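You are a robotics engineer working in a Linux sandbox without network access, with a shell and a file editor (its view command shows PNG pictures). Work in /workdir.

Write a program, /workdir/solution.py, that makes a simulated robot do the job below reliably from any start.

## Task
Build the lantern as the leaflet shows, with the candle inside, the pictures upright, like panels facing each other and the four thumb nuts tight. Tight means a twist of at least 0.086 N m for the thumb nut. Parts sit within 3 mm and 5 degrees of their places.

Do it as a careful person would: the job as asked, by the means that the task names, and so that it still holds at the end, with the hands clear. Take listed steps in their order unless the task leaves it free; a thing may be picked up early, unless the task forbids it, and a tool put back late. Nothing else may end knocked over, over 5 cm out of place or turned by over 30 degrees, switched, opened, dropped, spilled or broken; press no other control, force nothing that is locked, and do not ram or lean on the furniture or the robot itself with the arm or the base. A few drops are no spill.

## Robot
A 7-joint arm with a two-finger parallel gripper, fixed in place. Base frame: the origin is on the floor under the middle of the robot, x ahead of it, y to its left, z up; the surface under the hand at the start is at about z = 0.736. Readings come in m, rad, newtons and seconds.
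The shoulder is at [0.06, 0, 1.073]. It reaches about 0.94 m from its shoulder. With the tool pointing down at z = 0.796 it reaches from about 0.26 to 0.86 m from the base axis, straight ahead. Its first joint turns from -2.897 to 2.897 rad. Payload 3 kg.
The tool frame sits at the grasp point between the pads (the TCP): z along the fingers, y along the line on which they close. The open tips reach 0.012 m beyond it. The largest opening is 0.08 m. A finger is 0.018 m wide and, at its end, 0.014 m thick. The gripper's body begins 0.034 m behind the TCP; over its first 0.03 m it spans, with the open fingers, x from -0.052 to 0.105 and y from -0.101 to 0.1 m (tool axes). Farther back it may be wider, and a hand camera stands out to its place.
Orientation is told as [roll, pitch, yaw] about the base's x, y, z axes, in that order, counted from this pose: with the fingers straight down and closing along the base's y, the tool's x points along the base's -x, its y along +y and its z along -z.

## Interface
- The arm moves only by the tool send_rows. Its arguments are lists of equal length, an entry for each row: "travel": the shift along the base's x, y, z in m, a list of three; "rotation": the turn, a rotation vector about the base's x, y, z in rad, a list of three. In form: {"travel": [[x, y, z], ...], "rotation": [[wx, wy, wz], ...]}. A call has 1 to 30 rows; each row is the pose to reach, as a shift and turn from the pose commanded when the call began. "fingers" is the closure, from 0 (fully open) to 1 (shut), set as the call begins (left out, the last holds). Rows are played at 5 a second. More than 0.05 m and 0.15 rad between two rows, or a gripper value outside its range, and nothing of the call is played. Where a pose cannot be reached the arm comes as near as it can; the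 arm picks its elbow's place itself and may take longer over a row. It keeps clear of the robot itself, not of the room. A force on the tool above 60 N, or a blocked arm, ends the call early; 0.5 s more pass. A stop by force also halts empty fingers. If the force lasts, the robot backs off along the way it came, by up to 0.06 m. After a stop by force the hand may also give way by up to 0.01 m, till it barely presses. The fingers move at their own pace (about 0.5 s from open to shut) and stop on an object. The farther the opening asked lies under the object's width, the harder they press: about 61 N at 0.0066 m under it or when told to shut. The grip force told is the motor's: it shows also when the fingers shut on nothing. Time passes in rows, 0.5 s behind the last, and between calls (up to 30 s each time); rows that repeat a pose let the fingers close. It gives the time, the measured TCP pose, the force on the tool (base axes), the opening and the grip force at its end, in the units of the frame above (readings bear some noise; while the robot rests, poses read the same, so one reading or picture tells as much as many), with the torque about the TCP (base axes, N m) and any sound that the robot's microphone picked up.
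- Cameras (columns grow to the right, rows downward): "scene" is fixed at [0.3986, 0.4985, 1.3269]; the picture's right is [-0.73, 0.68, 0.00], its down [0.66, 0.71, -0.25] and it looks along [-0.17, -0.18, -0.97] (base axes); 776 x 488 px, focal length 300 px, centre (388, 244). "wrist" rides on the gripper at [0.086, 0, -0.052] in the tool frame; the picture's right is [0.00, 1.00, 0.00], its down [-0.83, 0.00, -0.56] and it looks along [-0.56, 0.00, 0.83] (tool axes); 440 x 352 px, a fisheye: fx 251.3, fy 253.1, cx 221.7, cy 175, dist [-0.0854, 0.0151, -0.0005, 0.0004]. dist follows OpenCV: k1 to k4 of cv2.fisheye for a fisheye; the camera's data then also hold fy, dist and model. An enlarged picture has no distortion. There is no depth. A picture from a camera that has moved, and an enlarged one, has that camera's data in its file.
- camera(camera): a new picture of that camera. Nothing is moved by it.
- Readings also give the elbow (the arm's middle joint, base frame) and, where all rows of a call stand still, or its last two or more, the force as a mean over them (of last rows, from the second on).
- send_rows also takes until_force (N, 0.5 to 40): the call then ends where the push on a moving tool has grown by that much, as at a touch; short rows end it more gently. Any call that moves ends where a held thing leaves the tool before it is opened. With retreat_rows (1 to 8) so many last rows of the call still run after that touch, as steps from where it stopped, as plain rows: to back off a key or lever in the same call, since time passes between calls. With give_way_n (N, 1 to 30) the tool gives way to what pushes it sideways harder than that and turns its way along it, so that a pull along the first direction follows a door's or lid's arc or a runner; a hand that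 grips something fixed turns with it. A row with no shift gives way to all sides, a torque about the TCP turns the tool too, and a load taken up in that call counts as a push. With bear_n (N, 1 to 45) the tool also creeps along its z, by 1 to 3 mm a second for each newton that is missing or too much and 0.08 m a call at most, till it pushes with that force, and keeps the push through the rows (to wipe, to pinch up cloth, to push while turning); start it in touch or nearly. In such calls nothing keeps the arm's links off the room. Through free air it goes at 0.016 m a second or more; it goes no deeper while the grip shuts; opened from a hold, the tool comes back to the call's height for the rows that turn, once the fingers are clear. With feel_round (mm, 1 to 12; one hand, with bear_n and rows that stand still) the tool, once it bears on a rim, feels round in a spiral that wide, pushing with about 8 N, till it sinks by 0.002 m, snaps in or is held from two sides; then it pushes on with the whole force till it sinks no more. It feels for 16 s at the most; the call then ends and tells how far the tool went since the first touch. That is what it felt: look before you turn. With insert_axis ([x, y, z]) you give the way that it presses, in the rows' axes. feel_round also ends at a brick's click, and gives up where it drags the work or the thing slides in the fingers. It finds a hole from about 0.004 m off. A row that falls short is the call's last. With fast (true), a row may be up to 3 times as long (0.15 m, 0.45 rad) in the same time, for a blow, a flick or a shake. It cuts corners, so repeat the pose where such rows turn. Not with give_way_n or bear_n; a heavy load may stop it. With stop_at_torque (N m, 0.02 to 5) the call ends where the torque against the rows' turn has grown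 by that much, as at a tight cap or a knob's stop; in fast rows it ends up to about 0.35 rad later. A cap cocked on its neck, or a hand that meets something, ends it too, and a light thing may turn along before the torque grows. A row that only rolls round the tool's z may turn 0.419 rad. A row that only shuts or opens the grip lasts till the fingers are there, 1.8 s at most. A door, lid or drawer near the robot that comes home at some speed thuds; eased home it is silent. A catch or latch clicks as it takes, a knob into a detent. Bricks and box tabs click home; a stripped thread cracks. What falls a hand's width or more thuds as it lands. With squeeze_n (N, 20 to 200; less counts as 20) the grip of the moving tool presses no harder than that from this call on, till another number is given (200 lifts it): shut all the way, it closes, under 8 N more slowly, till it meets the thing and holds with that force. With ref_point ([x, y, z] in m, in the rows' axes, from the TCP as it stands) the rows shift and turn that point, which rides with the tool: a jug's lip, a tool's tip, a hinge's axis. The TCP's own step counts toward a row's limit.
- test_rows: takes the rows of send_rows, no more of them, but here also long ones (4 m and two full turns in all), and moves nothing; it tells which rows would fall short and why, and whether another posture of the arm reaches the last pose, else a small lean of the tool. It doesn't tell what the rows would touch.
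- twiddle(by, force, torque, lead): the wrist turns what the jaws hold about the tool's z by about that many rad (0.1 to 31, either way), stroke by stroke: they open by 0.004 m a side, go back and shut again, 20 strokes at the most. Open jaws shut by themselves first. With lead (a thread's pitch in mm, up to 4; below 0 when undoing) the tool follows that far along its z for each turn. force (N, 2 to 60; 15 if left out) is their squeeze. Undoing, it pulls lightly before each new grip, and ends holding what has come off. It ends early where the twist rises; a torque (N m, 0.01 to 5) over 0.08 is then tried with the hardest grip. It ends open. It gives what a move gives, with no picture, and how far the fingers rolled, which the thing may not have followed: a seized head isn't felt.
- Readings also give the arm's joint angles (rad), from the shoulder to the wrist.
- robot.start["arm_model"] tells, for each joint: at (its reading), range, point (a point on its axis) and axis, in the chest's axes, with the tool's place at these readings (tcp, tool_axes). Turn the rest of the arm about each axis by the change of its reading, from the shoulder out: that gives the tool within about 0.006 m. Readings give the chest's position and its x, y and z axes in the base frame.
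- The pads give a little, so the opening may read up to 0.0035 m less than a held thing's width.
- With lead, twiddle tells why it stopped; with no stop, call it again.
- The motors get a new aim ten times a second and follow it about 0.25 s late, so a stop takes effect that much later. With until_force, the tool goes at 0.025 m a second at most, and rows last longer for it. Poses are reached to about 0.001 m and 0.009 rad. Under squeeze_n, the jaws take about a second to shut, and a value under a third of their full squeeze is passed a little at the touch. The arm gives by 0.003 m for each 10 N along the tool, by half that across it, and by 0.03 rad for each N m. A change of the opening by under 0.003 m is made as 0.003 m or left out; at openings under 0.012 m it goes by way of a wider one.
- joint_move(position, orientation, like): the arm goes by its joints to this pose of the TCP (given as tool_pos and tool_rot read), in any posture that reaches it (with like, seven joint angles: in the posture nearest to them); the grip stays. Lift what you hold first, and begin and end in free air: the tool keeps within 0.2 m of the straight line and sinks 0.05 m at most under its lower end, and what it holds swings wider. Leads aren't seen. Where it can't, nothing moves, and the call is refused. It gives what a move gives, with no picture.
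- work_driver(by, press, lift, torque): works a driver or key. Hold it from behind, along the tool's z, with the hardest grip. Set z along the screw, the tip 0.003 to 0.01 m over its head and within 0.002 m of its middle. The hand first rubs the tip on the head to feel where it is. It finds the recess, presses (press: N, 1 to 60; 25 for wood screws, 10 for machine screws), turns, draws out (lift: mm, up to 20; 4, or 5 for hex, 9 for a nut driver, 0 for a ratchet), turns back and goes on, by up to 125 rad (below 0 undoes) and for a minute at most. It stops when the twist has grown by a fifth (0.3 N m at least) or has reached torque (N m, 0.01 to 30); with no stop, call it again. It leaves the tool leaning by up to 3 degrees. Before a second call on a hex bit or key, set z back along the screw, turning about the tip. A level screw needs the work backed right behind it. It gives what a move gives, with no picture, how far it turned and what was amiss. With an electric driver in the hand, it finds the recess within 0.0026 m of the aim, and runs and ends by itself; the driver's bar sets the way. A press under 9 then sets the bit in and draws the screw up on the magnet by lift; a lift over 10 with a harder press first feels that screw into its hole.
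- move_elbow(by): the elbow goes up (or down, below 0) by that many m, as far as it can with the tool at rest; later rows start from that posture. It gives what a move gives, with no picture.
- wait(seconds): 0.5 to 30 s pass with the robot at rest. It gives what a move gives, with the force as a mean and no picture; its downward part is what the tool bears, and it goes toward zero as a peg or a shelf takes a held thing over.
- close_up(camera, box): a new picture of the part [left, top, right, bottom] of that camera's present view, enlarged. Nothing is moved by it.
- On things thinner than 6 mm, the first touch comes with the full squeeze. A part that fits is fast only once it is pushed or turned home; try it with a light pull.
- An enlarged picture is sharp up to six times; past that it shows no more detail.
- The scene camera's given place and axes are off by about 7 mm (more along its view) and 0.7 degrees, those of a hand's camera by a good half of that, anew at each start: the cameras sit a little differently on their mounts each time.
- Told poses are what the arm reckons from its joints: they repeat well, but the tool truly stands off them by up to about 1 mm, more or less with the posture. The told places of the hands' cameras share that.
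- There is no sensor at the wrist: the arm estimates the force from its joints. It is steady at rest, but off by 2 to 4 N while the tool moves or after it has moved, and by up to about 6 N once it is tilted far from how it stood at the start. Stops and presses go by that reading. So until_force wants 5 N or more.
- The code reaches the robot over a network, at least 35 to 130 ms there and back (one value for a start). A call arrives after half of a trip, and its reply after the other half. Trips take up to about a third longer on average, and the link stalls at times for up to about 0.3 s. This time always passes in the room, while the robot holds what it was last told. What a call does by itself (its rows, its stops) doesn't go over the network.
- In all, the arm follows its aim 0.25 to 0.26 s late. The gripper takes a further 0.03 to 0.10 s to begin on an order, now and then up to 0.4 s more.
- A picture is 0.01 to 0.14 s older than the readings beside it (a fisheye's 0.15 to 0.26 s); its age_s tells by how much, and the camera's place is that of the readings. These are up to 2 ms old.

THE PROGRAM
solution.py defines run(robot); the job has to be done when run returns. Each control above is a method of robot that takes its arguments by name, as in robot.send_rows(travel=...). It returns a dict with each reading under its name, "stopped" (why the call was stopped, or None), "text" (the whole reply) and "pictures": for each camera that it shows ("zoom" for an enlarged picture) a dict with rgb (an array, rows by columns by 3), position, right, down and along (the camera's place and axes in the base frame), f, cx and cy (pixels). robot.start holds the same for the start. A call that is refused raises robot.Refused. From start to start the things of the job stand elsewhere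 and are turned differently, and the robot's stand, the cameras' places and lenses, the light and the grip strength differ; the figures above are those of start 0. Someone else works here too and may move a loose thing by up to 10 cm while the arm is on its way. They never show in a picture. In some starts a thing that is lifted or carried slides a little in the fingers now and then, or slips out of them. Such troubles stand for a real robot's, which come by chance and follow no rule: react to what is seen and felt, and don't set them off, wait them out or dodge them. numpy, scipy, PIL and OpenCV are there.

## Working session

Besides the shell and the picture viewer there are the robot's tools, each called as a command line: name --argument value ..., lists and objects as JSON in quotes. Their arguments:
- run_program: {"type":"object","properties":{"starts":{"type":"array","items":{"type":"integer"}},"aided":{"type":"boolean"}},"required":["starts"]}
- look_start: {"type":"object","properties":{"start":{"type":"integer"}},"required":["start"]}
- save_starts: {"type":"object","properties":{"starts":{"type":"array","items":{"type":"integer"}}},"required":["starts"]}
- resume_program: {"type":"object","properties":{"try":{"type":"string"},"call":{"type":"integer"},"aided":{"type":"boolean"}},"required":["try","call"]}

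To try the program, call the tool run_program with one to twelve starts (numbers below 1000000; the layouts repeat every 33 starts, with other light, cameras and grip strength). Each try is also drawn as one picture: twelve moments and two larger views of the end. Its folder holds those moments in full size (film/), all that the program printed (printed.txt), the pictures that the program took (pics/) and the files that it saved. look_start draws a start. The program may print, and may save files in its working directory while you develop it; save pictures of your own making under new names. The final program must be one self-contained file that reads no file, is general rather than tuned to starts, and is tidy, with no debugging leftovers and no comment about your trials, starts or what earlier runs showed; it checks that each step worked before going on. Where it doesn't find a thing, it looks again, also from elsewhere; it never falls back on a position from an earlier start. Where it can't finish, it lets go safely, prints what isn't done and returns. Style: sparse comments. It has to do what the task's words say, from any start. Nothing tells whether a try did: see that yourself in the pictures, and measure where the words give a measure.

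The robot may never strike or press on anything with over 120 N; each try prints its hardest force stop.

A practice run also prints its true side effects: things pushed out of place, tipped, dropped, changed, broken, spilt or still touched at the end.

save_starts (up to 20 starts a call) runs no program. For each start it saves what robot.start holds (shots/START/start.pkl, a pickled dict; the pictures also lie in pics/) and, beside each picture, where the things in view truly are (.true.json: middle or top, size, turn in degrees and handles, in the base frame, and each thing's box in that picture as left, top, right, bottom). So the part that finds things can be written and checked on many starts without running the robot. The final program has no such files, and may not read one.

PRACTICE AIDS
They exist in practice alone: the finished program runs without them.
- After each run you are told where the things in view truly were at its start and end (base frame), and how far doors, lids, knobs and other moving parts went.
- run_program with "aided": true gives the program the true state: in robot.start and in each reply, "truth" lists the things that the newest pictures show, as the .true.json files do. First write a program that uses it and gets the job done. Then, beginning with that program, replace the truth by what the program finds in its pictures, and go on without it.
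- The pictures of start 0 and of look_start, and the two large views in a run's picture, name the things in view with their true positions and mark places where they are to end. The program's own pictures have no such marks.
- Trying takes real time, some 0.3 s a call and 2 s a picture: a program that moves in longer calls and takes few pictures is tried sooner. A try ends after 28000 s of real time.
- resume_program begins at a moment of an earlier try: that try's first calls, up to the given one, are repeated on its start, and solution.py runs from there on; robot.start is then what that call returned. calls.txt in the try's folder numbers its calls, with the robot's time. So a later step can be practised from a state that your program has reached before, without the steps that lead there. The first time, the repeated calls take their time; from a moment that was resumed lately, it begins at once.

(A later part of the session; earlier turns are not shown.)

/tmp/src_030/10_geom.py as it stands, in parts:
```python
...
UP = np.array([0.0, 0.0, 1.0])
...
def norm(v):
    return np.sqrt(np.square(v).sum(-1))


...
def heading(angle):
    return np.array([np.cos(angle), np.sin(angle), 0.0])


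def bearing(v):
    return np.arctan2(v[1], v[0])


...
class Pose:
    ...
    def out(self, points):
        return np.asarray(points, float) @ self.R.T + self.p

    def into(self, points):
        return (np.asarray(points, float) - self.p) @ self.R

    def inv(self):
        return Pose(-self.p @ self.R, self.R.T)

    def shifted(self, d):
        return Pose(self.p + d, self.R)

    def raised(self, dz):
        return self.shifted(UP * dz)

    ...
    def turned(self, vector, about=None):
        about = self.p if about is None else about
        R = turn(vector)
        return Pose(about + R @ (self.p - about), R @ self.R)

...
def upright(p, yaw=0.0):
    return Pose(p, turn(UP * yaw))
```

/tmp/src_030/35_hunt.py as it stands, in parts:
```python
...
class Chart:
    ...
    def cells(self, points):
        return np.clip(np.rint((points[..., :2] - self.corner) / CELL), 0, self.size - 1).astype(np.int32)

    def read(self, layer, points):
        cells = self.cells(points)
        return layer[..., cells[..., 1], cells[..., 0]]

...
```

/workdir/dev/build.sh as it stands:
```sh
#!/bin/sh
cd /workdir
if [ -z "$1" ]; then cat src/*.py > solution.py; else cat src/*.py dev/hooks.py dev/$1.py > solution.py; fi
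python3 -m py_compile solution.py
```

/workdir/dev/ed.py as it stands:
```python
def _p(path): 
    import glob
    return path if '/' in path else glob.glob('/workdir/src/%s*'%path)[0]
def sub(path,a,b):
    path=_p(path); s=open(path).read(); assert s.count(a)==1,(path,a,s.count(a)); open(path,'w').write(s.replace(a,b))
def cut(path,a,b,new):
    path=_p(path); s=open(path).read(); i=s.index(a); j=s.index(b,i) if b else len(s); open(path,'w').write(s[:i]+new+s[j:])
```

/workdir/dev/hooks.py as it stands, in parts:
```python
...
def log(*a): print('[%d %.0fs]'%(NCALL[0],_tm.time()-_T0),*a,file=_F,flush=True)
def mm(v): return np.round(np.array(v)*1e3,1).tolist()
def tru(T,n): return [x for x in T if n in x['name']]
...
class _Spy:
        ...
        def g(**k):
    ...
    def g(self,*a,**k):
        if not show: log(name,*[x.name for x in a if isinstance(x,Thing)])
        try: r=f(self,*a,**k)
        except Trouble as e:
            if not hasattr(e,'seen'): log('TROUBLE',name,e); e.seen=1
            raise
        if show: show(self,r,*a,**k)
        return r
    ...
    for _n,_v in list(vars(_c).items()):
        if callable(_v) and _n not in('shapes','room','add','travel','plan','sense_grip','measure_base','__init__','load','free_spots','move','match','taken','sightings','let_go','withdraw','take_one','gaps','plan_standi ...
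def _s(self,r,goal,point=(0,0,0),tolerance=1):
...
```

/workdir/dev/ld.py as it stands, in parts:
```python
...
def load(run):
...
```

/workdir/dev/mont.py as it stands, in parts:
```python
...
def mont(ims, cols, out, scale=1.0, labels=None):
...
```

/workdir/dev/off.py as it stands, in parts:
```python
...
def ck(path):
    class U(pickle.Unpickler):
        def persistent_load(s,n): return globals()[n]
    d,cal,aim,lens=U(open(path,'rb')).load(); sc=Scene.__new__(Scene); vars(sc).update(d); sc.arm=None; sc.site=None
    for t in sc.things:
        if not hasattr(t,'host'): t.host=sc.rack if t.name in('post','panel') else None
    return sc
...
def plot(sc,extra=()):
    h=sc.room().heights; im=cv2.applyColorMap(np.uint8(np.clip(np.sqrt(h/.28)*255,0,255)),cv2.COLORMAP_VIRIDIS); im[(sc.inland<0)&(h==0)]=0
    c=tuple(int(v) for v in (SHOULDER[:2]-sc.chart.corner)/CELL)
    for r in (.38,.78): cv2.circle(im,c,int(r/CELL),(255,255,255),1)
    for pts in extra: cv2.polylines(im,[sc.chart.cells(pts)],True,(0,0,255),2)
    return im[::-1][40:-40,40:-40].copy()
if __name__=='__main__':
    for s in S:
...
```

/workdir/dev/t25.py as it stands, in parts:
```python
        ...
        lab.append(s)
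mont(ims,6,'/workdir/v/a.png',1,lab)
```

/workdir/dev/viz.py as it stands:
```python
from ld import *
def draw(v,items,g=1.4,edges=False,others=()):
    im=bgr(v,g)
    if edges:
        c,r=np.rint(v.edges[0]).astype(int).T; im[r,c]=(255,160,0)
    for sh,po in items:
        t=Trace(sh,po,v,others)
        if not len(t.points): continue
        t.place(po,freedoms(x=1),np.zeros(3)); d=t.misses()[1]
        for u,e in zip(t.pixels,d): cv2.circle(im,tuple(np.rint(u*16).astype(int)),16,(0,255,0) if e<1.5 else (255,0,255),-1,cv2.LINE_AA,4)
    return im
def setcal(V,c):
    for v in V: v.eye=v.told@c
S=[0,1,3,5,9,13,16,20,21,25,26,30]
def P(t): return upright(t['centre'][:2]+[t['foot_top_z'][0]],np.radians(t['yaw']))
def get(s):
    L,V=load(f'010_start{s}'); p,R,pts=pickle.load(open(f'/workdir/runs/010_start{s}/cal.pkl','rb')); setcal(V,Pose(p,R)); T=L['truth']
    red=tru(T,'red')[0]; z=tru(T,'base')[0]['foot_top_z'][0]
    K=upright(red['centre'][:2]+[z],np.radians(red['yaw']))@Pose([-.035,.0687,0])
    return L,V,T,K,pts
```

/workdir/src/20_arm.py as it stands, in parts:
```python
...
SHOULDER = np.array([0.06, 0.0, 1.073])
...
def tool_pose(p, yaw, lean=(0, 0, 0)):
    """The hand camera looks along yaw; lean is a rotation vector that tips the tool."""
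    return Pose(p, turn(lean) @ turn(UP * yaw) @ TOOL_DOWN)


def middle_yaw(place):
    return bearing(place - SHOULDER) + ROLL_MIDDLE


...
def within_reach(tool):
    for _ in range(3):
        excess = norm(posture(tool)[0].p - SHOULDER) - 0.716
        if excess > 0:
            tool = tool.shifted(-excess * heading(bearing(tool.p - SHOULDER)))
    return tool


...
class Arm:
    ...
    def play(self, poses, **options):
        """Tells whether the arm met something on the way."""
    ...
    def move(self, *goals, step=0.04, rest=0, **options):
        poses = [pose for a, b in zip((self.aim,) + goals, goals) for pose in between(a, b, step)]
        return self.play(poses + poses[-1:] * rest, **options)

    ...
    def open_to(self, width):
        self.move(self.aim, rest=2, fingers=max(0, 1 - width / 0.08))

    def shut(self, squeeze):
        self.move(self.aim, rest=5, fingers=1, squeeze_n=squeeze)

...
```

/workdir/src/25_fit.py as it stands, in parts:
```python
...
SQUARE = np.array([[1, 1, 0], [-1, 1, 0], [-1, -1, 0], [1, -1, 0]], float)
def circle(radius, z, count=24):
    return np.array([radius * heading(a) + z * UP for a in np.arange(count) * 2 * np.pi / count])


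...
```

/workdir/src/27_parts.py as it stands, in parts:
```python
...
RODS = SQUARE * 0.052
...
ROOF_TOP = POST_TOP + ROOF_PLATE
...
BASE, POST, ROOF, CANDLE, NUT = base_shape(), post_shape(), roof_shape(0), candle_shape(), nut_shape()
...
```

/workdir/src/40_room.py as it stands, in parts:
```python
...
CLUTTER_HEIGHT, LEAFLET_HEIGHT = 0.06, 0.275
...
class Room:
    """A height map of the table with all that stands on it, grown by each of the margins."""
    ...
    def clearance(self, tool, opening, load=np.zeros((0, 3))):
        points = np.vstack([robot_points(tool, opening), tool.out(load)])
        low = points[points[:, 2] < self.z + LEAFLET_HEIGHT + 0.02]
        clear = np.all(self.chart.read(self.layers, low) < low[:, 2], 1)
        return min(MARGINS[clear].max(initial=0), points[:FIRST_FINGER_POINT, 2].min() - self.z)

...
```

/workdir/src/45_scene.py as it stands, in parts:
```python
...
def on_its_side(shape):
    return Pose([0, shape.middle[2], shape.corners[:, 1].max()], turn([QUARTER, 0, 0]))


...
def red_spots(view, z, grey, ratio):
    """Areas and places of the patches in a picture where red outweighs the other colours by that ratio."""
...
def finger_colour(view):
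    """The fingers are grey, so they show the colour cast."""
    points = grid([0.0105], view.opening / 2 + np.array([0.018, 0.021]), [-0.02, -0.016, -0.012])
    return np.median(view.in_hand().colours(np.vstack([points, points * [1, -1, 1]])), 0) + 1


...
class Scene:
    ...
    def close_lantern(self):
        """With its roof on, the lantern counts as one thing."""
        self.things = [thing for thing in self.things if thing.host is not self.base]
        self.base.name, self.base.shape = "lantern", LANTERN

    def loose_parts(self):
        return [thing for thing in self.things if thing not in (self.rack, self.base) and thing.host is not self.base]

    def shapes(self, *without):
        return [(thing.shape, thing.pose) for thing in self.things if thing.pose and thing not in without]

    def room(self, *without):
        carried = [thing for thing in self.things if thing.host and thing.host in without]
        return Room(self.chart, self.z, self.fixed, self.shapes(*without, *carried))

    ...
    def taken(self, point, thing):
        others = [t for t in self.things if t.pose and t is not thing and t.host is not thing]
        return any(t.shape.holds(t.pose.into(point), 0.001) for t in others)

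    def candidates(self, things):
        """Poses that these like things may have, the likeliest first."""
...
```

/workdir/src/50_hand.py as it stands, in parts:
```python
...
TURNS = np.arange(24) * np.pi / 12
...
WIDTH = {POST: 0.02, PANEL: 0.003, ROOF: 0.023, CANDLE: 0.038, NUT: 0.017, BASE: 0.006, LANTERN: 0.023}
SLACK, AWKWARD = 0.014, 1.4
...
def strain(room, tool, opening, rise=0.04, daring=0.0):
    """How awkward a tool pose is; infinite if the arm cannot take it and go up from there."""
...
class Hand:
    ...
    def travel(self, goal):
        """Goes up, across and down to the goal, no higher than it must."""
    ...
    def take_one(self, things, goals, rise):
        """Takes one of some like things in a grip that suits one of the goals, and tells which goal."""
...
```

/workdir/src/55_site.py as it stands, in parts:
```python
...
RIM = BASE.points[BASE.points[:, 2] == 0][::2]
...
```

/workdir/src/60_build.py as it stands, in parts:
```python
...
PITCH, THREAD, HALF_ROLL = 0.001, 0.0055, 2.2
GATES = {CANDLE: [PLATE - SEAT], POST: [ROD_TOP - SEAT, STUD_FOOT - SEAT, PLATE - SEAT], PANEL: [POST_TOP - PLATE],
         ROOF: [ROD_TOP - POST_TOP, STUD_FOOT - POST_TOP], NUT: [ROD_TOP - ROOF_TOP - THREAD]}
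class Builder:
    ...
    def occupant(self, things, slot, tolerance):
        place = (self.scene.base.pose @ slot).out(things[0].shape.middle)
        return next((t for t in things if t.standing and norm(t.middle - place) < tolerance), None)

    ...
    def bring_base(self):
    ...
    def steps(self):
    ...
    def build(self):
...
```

```bash
cd /workdir/dev && cat > t27.py <<'E'
from off import *
import glob,re
for d in sorted(glob.glob('/workdir/runs/029*')+glob.glob('/workdir/runs/030*')+glob.glob('/workdir/runs/028*')):
    L,V=load(d); W=V[:3]; grey=np.median([finger_colour(v) for v in W],0); red=tru(L['truth'],'red')
    c=np.mean([x['centre'] for x in red],0) if red else L['scene']['things'][0][2]
    print(d[-7:],[[(int(a*1e4),int(100*norm((p-c)[:2]))) for a,p in sorted([s for v in W for s in red_spots(v,.816,grey,r)],key=lambda s:-s[0])[:3]] for r in (2.2,2,1.6)])
E
timeout 300 python3 t27.py | tr -d ' '
cat > t28.py <<'E'
from off import *
import glob,re
for s,c,p in (27,780,(0.555,0.164,.748)),(18,470,(0.402,0.517,0.901)),(31,650,(.665,.53,.756)):
    L,V=load(f'030_start{s}'); sc=ck(f'/workdir/runs/030_start{s}/ck{c}.pkl'); sc.grey=finger_colour(V[0])
    on=[n for n in sc.nuts if n.host]; sc.close_lantern(); sc.things+=on
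    sc.views=[V[i] for i,m in enumerate(L['views']) if c-27<=m['call']<=c and tuple(m['box']) in Scene.TILES]
    n=[t for t in sc.nuts if not t.host and sc.taken(t.middle,t) or s==31 and not t.host][0]; n.pose=None; t=time.time()
    print(s,len(sc.views),[(round(sh,2),round(po.tilt,1),mm(po.out(NUT.middle)-p)) for po,sh in sc.candidates([n])],time.time()-t)
E
timeout 500 python3 t28.py
```

```text
start21[[(53,4),(27,4),(22,4)],[(63,5),(32,4),(24,4)],[(120,5),(72,5),(67,20)]]
start26[[(43,4),(34,4),(17,6)],[(45,4),(42,4),(19,6)],[(119,23),(104,7),(68,19)]]
_start5[[(34,4),(26,6),(10,22)],[(36,4),(27,6),(10,22)],[(92,20),(51,4),(44,9)]]
start10[[(44,3),(31,6),(17,24)],[(86,0),(18,24)],[(135,2),(85,26),(51,20)]]
start11[[(54,4),(28,7),(18,28)],[(55,4),(30,7),(20,28)],[(92,1),(85,23),(37,9)]]
start12[[(76,1),(22,24),(17,27)],[(84,1),(23,24),(18,28)],[(143,2),(103,21),(54,7)]]
start14[[(82,0),(43,4),(39,5)],[(87,0),(63,5),(45,4)],[(196,4),(128,25),(118,1)]]
start15[[(45,3),(36,7),(25,5)],[(47,3),(38,7),(25,5)],[(82,6),(54,3),(42,23)]]
start17[[(50,4),(41,4),(35,4)],[(57,4),(43,4),(40,4)],[(128,21),(124,6),(104,19)]]
_start2[[(48,4),(36,6),(28,6)],[(49,4),(47,5),(28,6)],[(132,20),(113,22),(96,6)]]
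start21[[(53,4),(27,4),(22,4)],[(63,5),(33,4),(24,4)],[(125,5),(72,5),(72,20)]]
_start4[[(84,1),(29,6),(21,4)],[(88,1),(33,6),(29,4)],[(154,4),(110,0),(21,10)]]
_start6[[(42,3),(38,5),(24,5)],[(50,5),(45,3),(35,5)],[(161,7),(133,8),(69,21)]]
_start7[[(61,4),(27,9),(20,23)],[(63,4),(28,9),(23,23)],[(71,14),(67,4),(39,17)]]
_start8[[(44,4),(23,7),(20,26)],[(46,4),(25,7),(22,26)],[(63,4),(28,7),(26,26)]]
start12[[(78,1),(22,24),(17,27)],[(85,1),(24,24),(19,28)],[(146,2),(110,21),(34,13)]]
start18[[(79,0),(35,4),(23,19)],[(84,0),(47,5),(24,19)],[(247,7),(72,19),(61,5)]]
start19[[(42,3),(40,3),(30,7)],[(44,3),(43,3),(32,7)],[(130,21),(86,21),(67,3)]]
start22[[(51,3),(45,3),(35,7)],[(57,3),(47,3),(37,7)],[(121,18),(103,20),(79,4)]]
start23[[(119,1),(55,4),(38,6)],[(181,4),(105,1),(28,10)],[(207,4),(118,20),(112,1)]]
start24[[(77,0),(15,24),(7,28)],[(82,0),(21,24),(9,28)],[(102,0),(26,24),(11,27)]]
start27[[(52,3),(39,5),(29,8)],[(62,4),(43,5),(30,8)],[(138,4),(127,19),(113,20)]]
start28[[(76,1),(26,4),(13,20)],[(82,1),(32,4),(29,19)],[(257,7),(107,21),(89,22)]]
start29[[(77,0),(20,25),(19,6)],[(104,9),(82,0),(26,9)],[(169,3),(148,9),(95,22)]]
start30[[(40,3),(35,8),(22,5)],[(43,3),(39,8),(25,5)],[(127,8),(115,26),(94,6)]]
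start31[[(53,2),(41,6),(39,3)],[(71,4),(61,2),(46,3)],[(139,21),(106,5),(96,19)]]
start32[[(51,3),(47,3),(40,7)],[(58,3),(49,3),(44,6)],[(93,6),(76,3),(71,4)]]
27 18 [(np.float64(0.74), np.float64(1.6), [-0.2, -0.7, -0.7]), (np.float64(0.31), np.float64(1.6), [74.3, 207.4, -0.7])] 4.393287181854248
18 18 [(np.float64(0.78), np.float64(0.0), [-0.8, 0.8, -0.3]), (np.float64(0.37), np.float64(1.6), [-335.1, 351.4, -156.5])] 8.28580904006958
31 18 [(np.float64(0.48), np.float64(1.6), [0.8, -1.9, 0.1]), (np.float64(0.4), np.float64(0.0), [-3.3, -1.7, 3.3])] 9.757211446762085
```

```bash
cd /workdir && for d in runs/029* runs/030*; do s=${d##*start}; f=$(ls $d/ck*.pkl 2>/dev/null | sort -V | head -1); [ -n "$f" ] && [ ! -f scenes/$s.pkl ] && cp $f scenes/$s.pkl; done; ls scenes | tr '\n' ' '
cd dev && cat > t11.py <<'E'
"""dry run of the planner on saved scenes. N:k = perturbed start; DROP=n: n random drops of the last nut"""
from off import *
import re
def builder(sc,out):
    class A:
        aim=tool_pose(sc.middle+UP*.35,bearing(sc.middle)); opening=.03
        def glide(s,*g,**k):
            s.top=max(p.p[2] for p in g); s.short=max(norm(within_reach(p).p-p.p) for p in g); s.aim=g[-1]
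            if s.short>.003: out.append('SHORT%.0f'%(s.short*1e3))
        def raise_elbow(s):pass
    a=A(); b=Builder(a,sc); h=b.hand
    def clr(t,tool): return sc.room(t).clearance(tool,WIDTH[t.shape]+.012)*1e3
    def take(t,g):
        a.opening=WIDTH[t.shape]+SLACK; h.travel((t.pose@g).raised(.04)); a.aim=t.pose@g; a.opening=WIDTH[t.shape]
        out.append('%s(%.0f°,%.0f'%(t.name[:3] if t.shape is not NUT or t.standing else 'n%d'%sc.nuts.index(t),np.degrees(np.pi-a.aim.tilt),clr(t,a.aim))); h.held,h.grip,t.host=t,g.inv(),None
    def sd(goal):
        t=h.held; h.travel((goal@h.grip.inv()).raised(.02)); tool=goal@h.grip.inv()
        out.append('>%.0f°,%.0f h%.0f d%.0f %s)'%(np.degrees(np.pi-tool.tilt),clr(t,tool),(a.top-tool.p[2])*1e3,norm(goal.p-t.pose.p)*1e3,'up' if goal.tilt<.5 else 'LIE'))
        sc.move(t,goal); h.held=None; a.aim=tool.raised(.04)
    def install(things,slots):
        if b.occupant(things,slots[0],.002): return
        s=sc.base.pose.inv()@h.take_one([t for t in things if t.host is not sc.base],[sc.base.pose@q for q in slots],GATES[things[0].shape][0]+.016); t=h.held; tool=sc.base.pose@s@h.grip.inv(); h.travel(tool.raised(GATES[t.shape][0]+.014))
        out.append('>%.0f°,%.0f)'%(np.degrees(np.pi-tool.tilt),clr(t,tool)))
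        if t.shape is NUT:
            w=[strain(sc.room(t),tool_pose(tool.p,middle_yaw(tool.p)+y),.028,.004) for y in np.linspace(-HALF_ROLL,HALF_ROLL,9)]
            if max(w)>3: out.append('SWEEP%s'%np.round(w,1))
        t.pose,t.host=sc.base.pose@s,sc.base; h.held=None; a.aim=tool.raised(.04)
    h.take=take; h.set_down=sd; h.sense_grip=lambda:0; b.measure_base=lambda *a:0; b.install=install; b.retighten=lambda n:0
    b.screw_on=lambda rod: install(sc.nuts,[upright(rod+UP*(ROOF_TOP+THREAD),y) for y in TURNS])
    return b
def attempt(b,act,args,out):
    for b.hand.doubts in range(5):
        try:
            if b.hand.doubts: b.bring_base()
            act(*args); return True
        except Trouble as e: out.append('TROUBLE%d %s;'%(b.hand.doubts,str(e)[9:22]))
    out.append('STUCK')
def brief(out):
    if not os.environ.get('FULL'): return 'moves %d'%sum('(' in o for o in out)+' early '+''.join(o[:2] for o in out[:out.index('|') if '|' in out else 99] if '(' in o)+' tight %d '%sum(bool(re.search(r'°,[02]\b',o)) for o in out)+' '.join(o for o in out if o[0] in 'ST')
    return re.sub(r'(pos|pan|roo|nut)\([026]°,(2|4|8|14|22|34)>[06]°,(8|14|22|34)\) ?','',' '.join(out).replace(' >','>'))
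def dry(sc,name):
    out=[]; b=builder(sc,out); im=None; olds=[sc.base.pose.out(SQUARE*.07)]
    for nm,act,args in b.steps():
        last=[n for n in sc.nuts if not n.host]
        if len(last)==1 and os.environ.get('DROP'): return drops(sc,b,last[0],act,args,out,name)
        if not attempt(b,act,args,out): break
        if nm=='base': im=plot(sc,olds)
        if act==b.make_room: out.append('|')
    return brief(out),im if im is not None else plot(sc)
def drops(sc,b,n,act,args,out,name):
    rng=np.random.default_rng([int(name),int(os.environ.get('SEED',0))]); keep=[(t,t.pose,t.host) for t in sc.things]; room=sc.room(n); im=plot(sc); res=''; o=n.middle
    solid=Room(sc.chart,sc.z,sc.fixed*(sc.fixed!=np.float32(CLUTTER_HEIGHT)),sc.shapes(n)).heights; gaps=room.gaps
    while len(res)<int(os.environ['DROP']):
        for t,p,h in keep: t.pose,t.host=p,h
        sc.site=None
        u=np.clip(rng.uniform(-.6,1.4),0,1); c=o+u*(sc.base.pose.p-o)+rng.normal(0,.06,3); loc=sc.base.pose.into(c); roof=np.abs(loc[:2]).max()<.064; c[2]=sc.z+ROOF_TOP*roof
        p=upright(c,rng.uniform(0,7))@on_its_side(NUT); k=p.out(NUT.corners)
        if sc.chart.read(solid,k).max()>(ROOF_TOP+.004)*roof or sc.chart.read(sc.inland,c)<0 or (not roof and sc.chart.read(gaps,c)<.002) or norm((c-SHOULDER)[:2])>.87: continue
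        n.pose=p; del out[:]; ok=attempt(b,act,args,out); r='X' if not ok else 'L' if any('lan' in x for x in out) else 'd' if any('TROU' in x for x in out) else '.'; res+=r
        if r!='.' and os.environ.get('FULL'): print('  ',r,c.round(3),brief(out))
        q=sc.chart.cells(c); cv2.circle(im,(int(q[0]-40),int(sc.chart.size-1-q[1]-40)),4,{'X':(0,0,255),'L':(0,165,255),'d':(255,0,255),'.':(255,255,255)}[r],-1)
    return res,im
def scene(s):
    n,_,k=str(s).partition(':'); sc=ck(f'/workdir/scenes/{n}.pkl')
    if k:
        rng=np.random.default_rng([int(n),int(k)]); t=([sc.candle]*3+sc.nuts+[sc.base,sc.roof])[rng.integers(9)]; gaps=sc.room(t).gaps
        for _ in range(300):
            p=t.pose.turned(UP*rng.uniform(-1,1)).shifted(rng.uniform(.04,.1)*heading(rng.uniform(0,7))); c=p.out(np.vstack([t.shape.points,t.shape.corners]))
            if sc.chart.read(np.minimum(gaps,sc.inland),c).min()>.012 and norm((p.p-SHOULDER)[:2])<.865: t.pose=p; break
    return sc
def job(s):
    t=time.time(); o,im=dry(scene(s),s); print(s,round(time.time()-t),o,flush=True); return im
if __name__=='__main__':
    import multiprocessing as mp
    cv2.setNumThreads(0); names=sys.argv[1:] or S
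    mont(mp.Pool(2).map(job,names,1),4,'/workdir/v/a.png',.9,names)
E
OMP_NUM_THREADS=1 OPENBLAS_NUM_THREADS=1 DROP=12 timeout 570 python3 t11.py 18 23 27 31 0 1 3 9 13 16 20 25
```

```text
0.pkl 1.pkl 10.pkl 11.pkl 12.pkl 13.pkl 14.pkl 15.pkl 16.pkl 17.pkl 18.pkl 19.pkl 2.pkl 20.pkl 21.pkl 22.pkl 23.pkl 25.pkl 26.pkl 27.pkl 28.pkl 29.pkl 3.pkl 30.pkl 31.pkl 32.pkl 4.pkl 5.pkl 6.pkl 7.pkl 8.pkl 8b.pkl 9.pkl 23 43 .......L.LL.
18 52 .....L...L..
27 50 ...L........
31 65 L...XL..LX..
0 63 L..L.LL.LLLL
1 55 ...L.L......
3 46 ..L..L......
9 58 LL.......LX.
13 77 ...L...L..LL
16 60 ..L....L..L.
20 73 L......L..L.
25 64 .X.L.L...L.L
```

View /workdir/v/a.png

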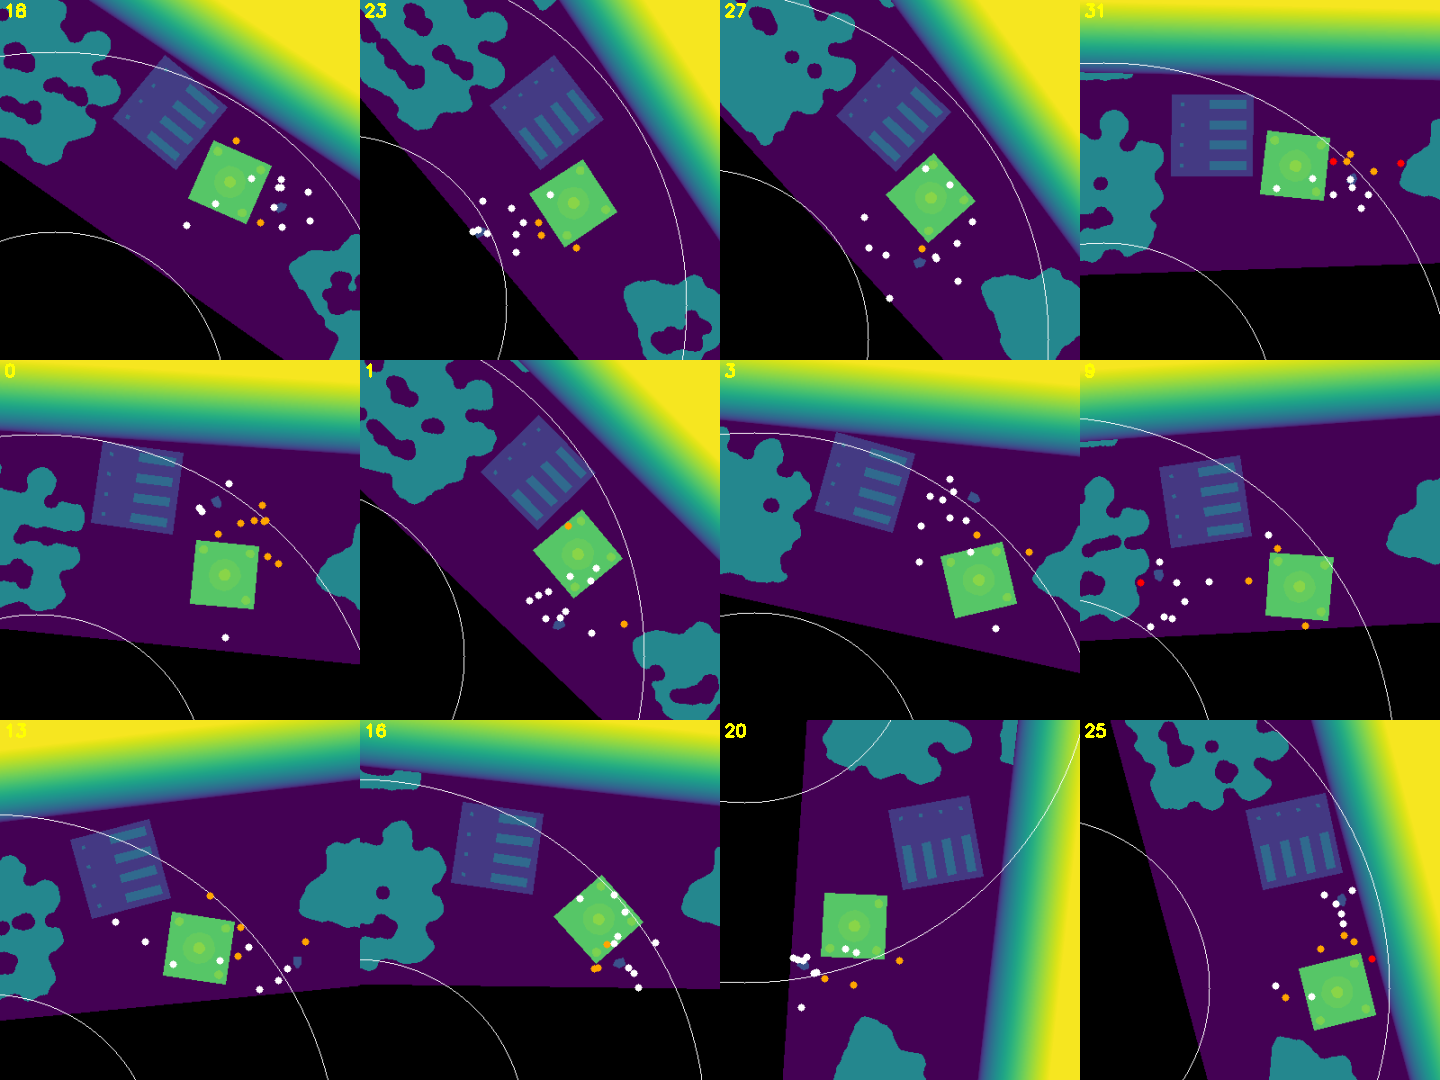

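```bash
cd /workdir && PYTHONPATH=dev python3 - <<'E'
from ed import *
sub('45','''    def loose_parts(self):
        return [thing for thing in self.things if thing not in (self.rack, self.base) and thing.host is not self.base]
''','''    def beside_base(self):
        return [t for t in self.things if t is not self.rack and np.abs(self.base.pose.into(t.middle)[:2]).max() > 0.07]
''')
s=open('src/55_site.py').read().replace('loose_parts','beside_base'); open('src/55_site.py','w').write(s)
E
sed -i "s/'loose_parts'/'beside_base'/" dev/hooks.py
cat > dev/e7.py <<'E'
def main(robot):
    import os
    S=int(os.getcwd().split('start')[-1]); rng=np.random.default_rng(S+int(os.getcwd().split('/')[-1][:3]))
    arm=Arm(robot); b=Builder(arm,Scene(arm)); sc=b.scene; h=b.hand
    todo={CANDLE:0 if S%3==0 else -1,POST:rng.integers(4) if S%3 else -1,NUT:rng.integers(2,4)}; travel=h.travel; play=arm.play
    def drop_play(poses,**k):
        arm.play=play; n=max(3,int(len(poses)*rng.uniform(.25,.7))); play(poses[:n]); log('INJECT',h.held.name,n,len(poses),mm(arm.tool.p))
        arm.open_to(arm.opening+.008); arm.move(arm.aim,rest=3); arm.move(arm.aim.raised(.02),rest=3); arm.shut(200); return True
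    def tr(goal):
        t=h.held
        if t and todo.get(t.shape,-1)==sum(o.shape is t.shape and o.host is sc.base for o in sc.things): todo[t.shape]=-1; arm.play=drop_play
        travel(goal)
    h.travel=tr; so=b.screw_on; forced=[S%2==0]
    def screw(rod):
        global choose_site
        if forced[0] and sum(bool(n.host) for n in sc.nuts)==2:
            forced[0]=False; gaps=np.minimum(sc.room(sc.base).gaps,sc.inland); cs=choose_site
            opts=[upright(sc.base.pose.p+.05*heading(a),sc.base.pose.yaw+.3) for a in TURNS]; opts=[p for p in opts if norm((p.out(RODS)-SHOULDER)[:,:2]).max()<.76]
            q=[None,max(opts,key=lambda p:sc.chart.read(gaps,p.out(RIM)).min())]; choose_site=lambda *a:q.pop(); log('FORCED MOVE')
            try: b.bring_base()
            finally: choose_site=cs
        so(rod)
    b.screw_on=screw
    b.build()
E
dev/build.sh e7; rm -rf /tmp/src_033; cp -r src /tmp/src_033; df -h /workdir | tail -1; du -sh runs
```

```text
/dev/vda        252G  8.0G   74G  10% /
6.4G	runs
```

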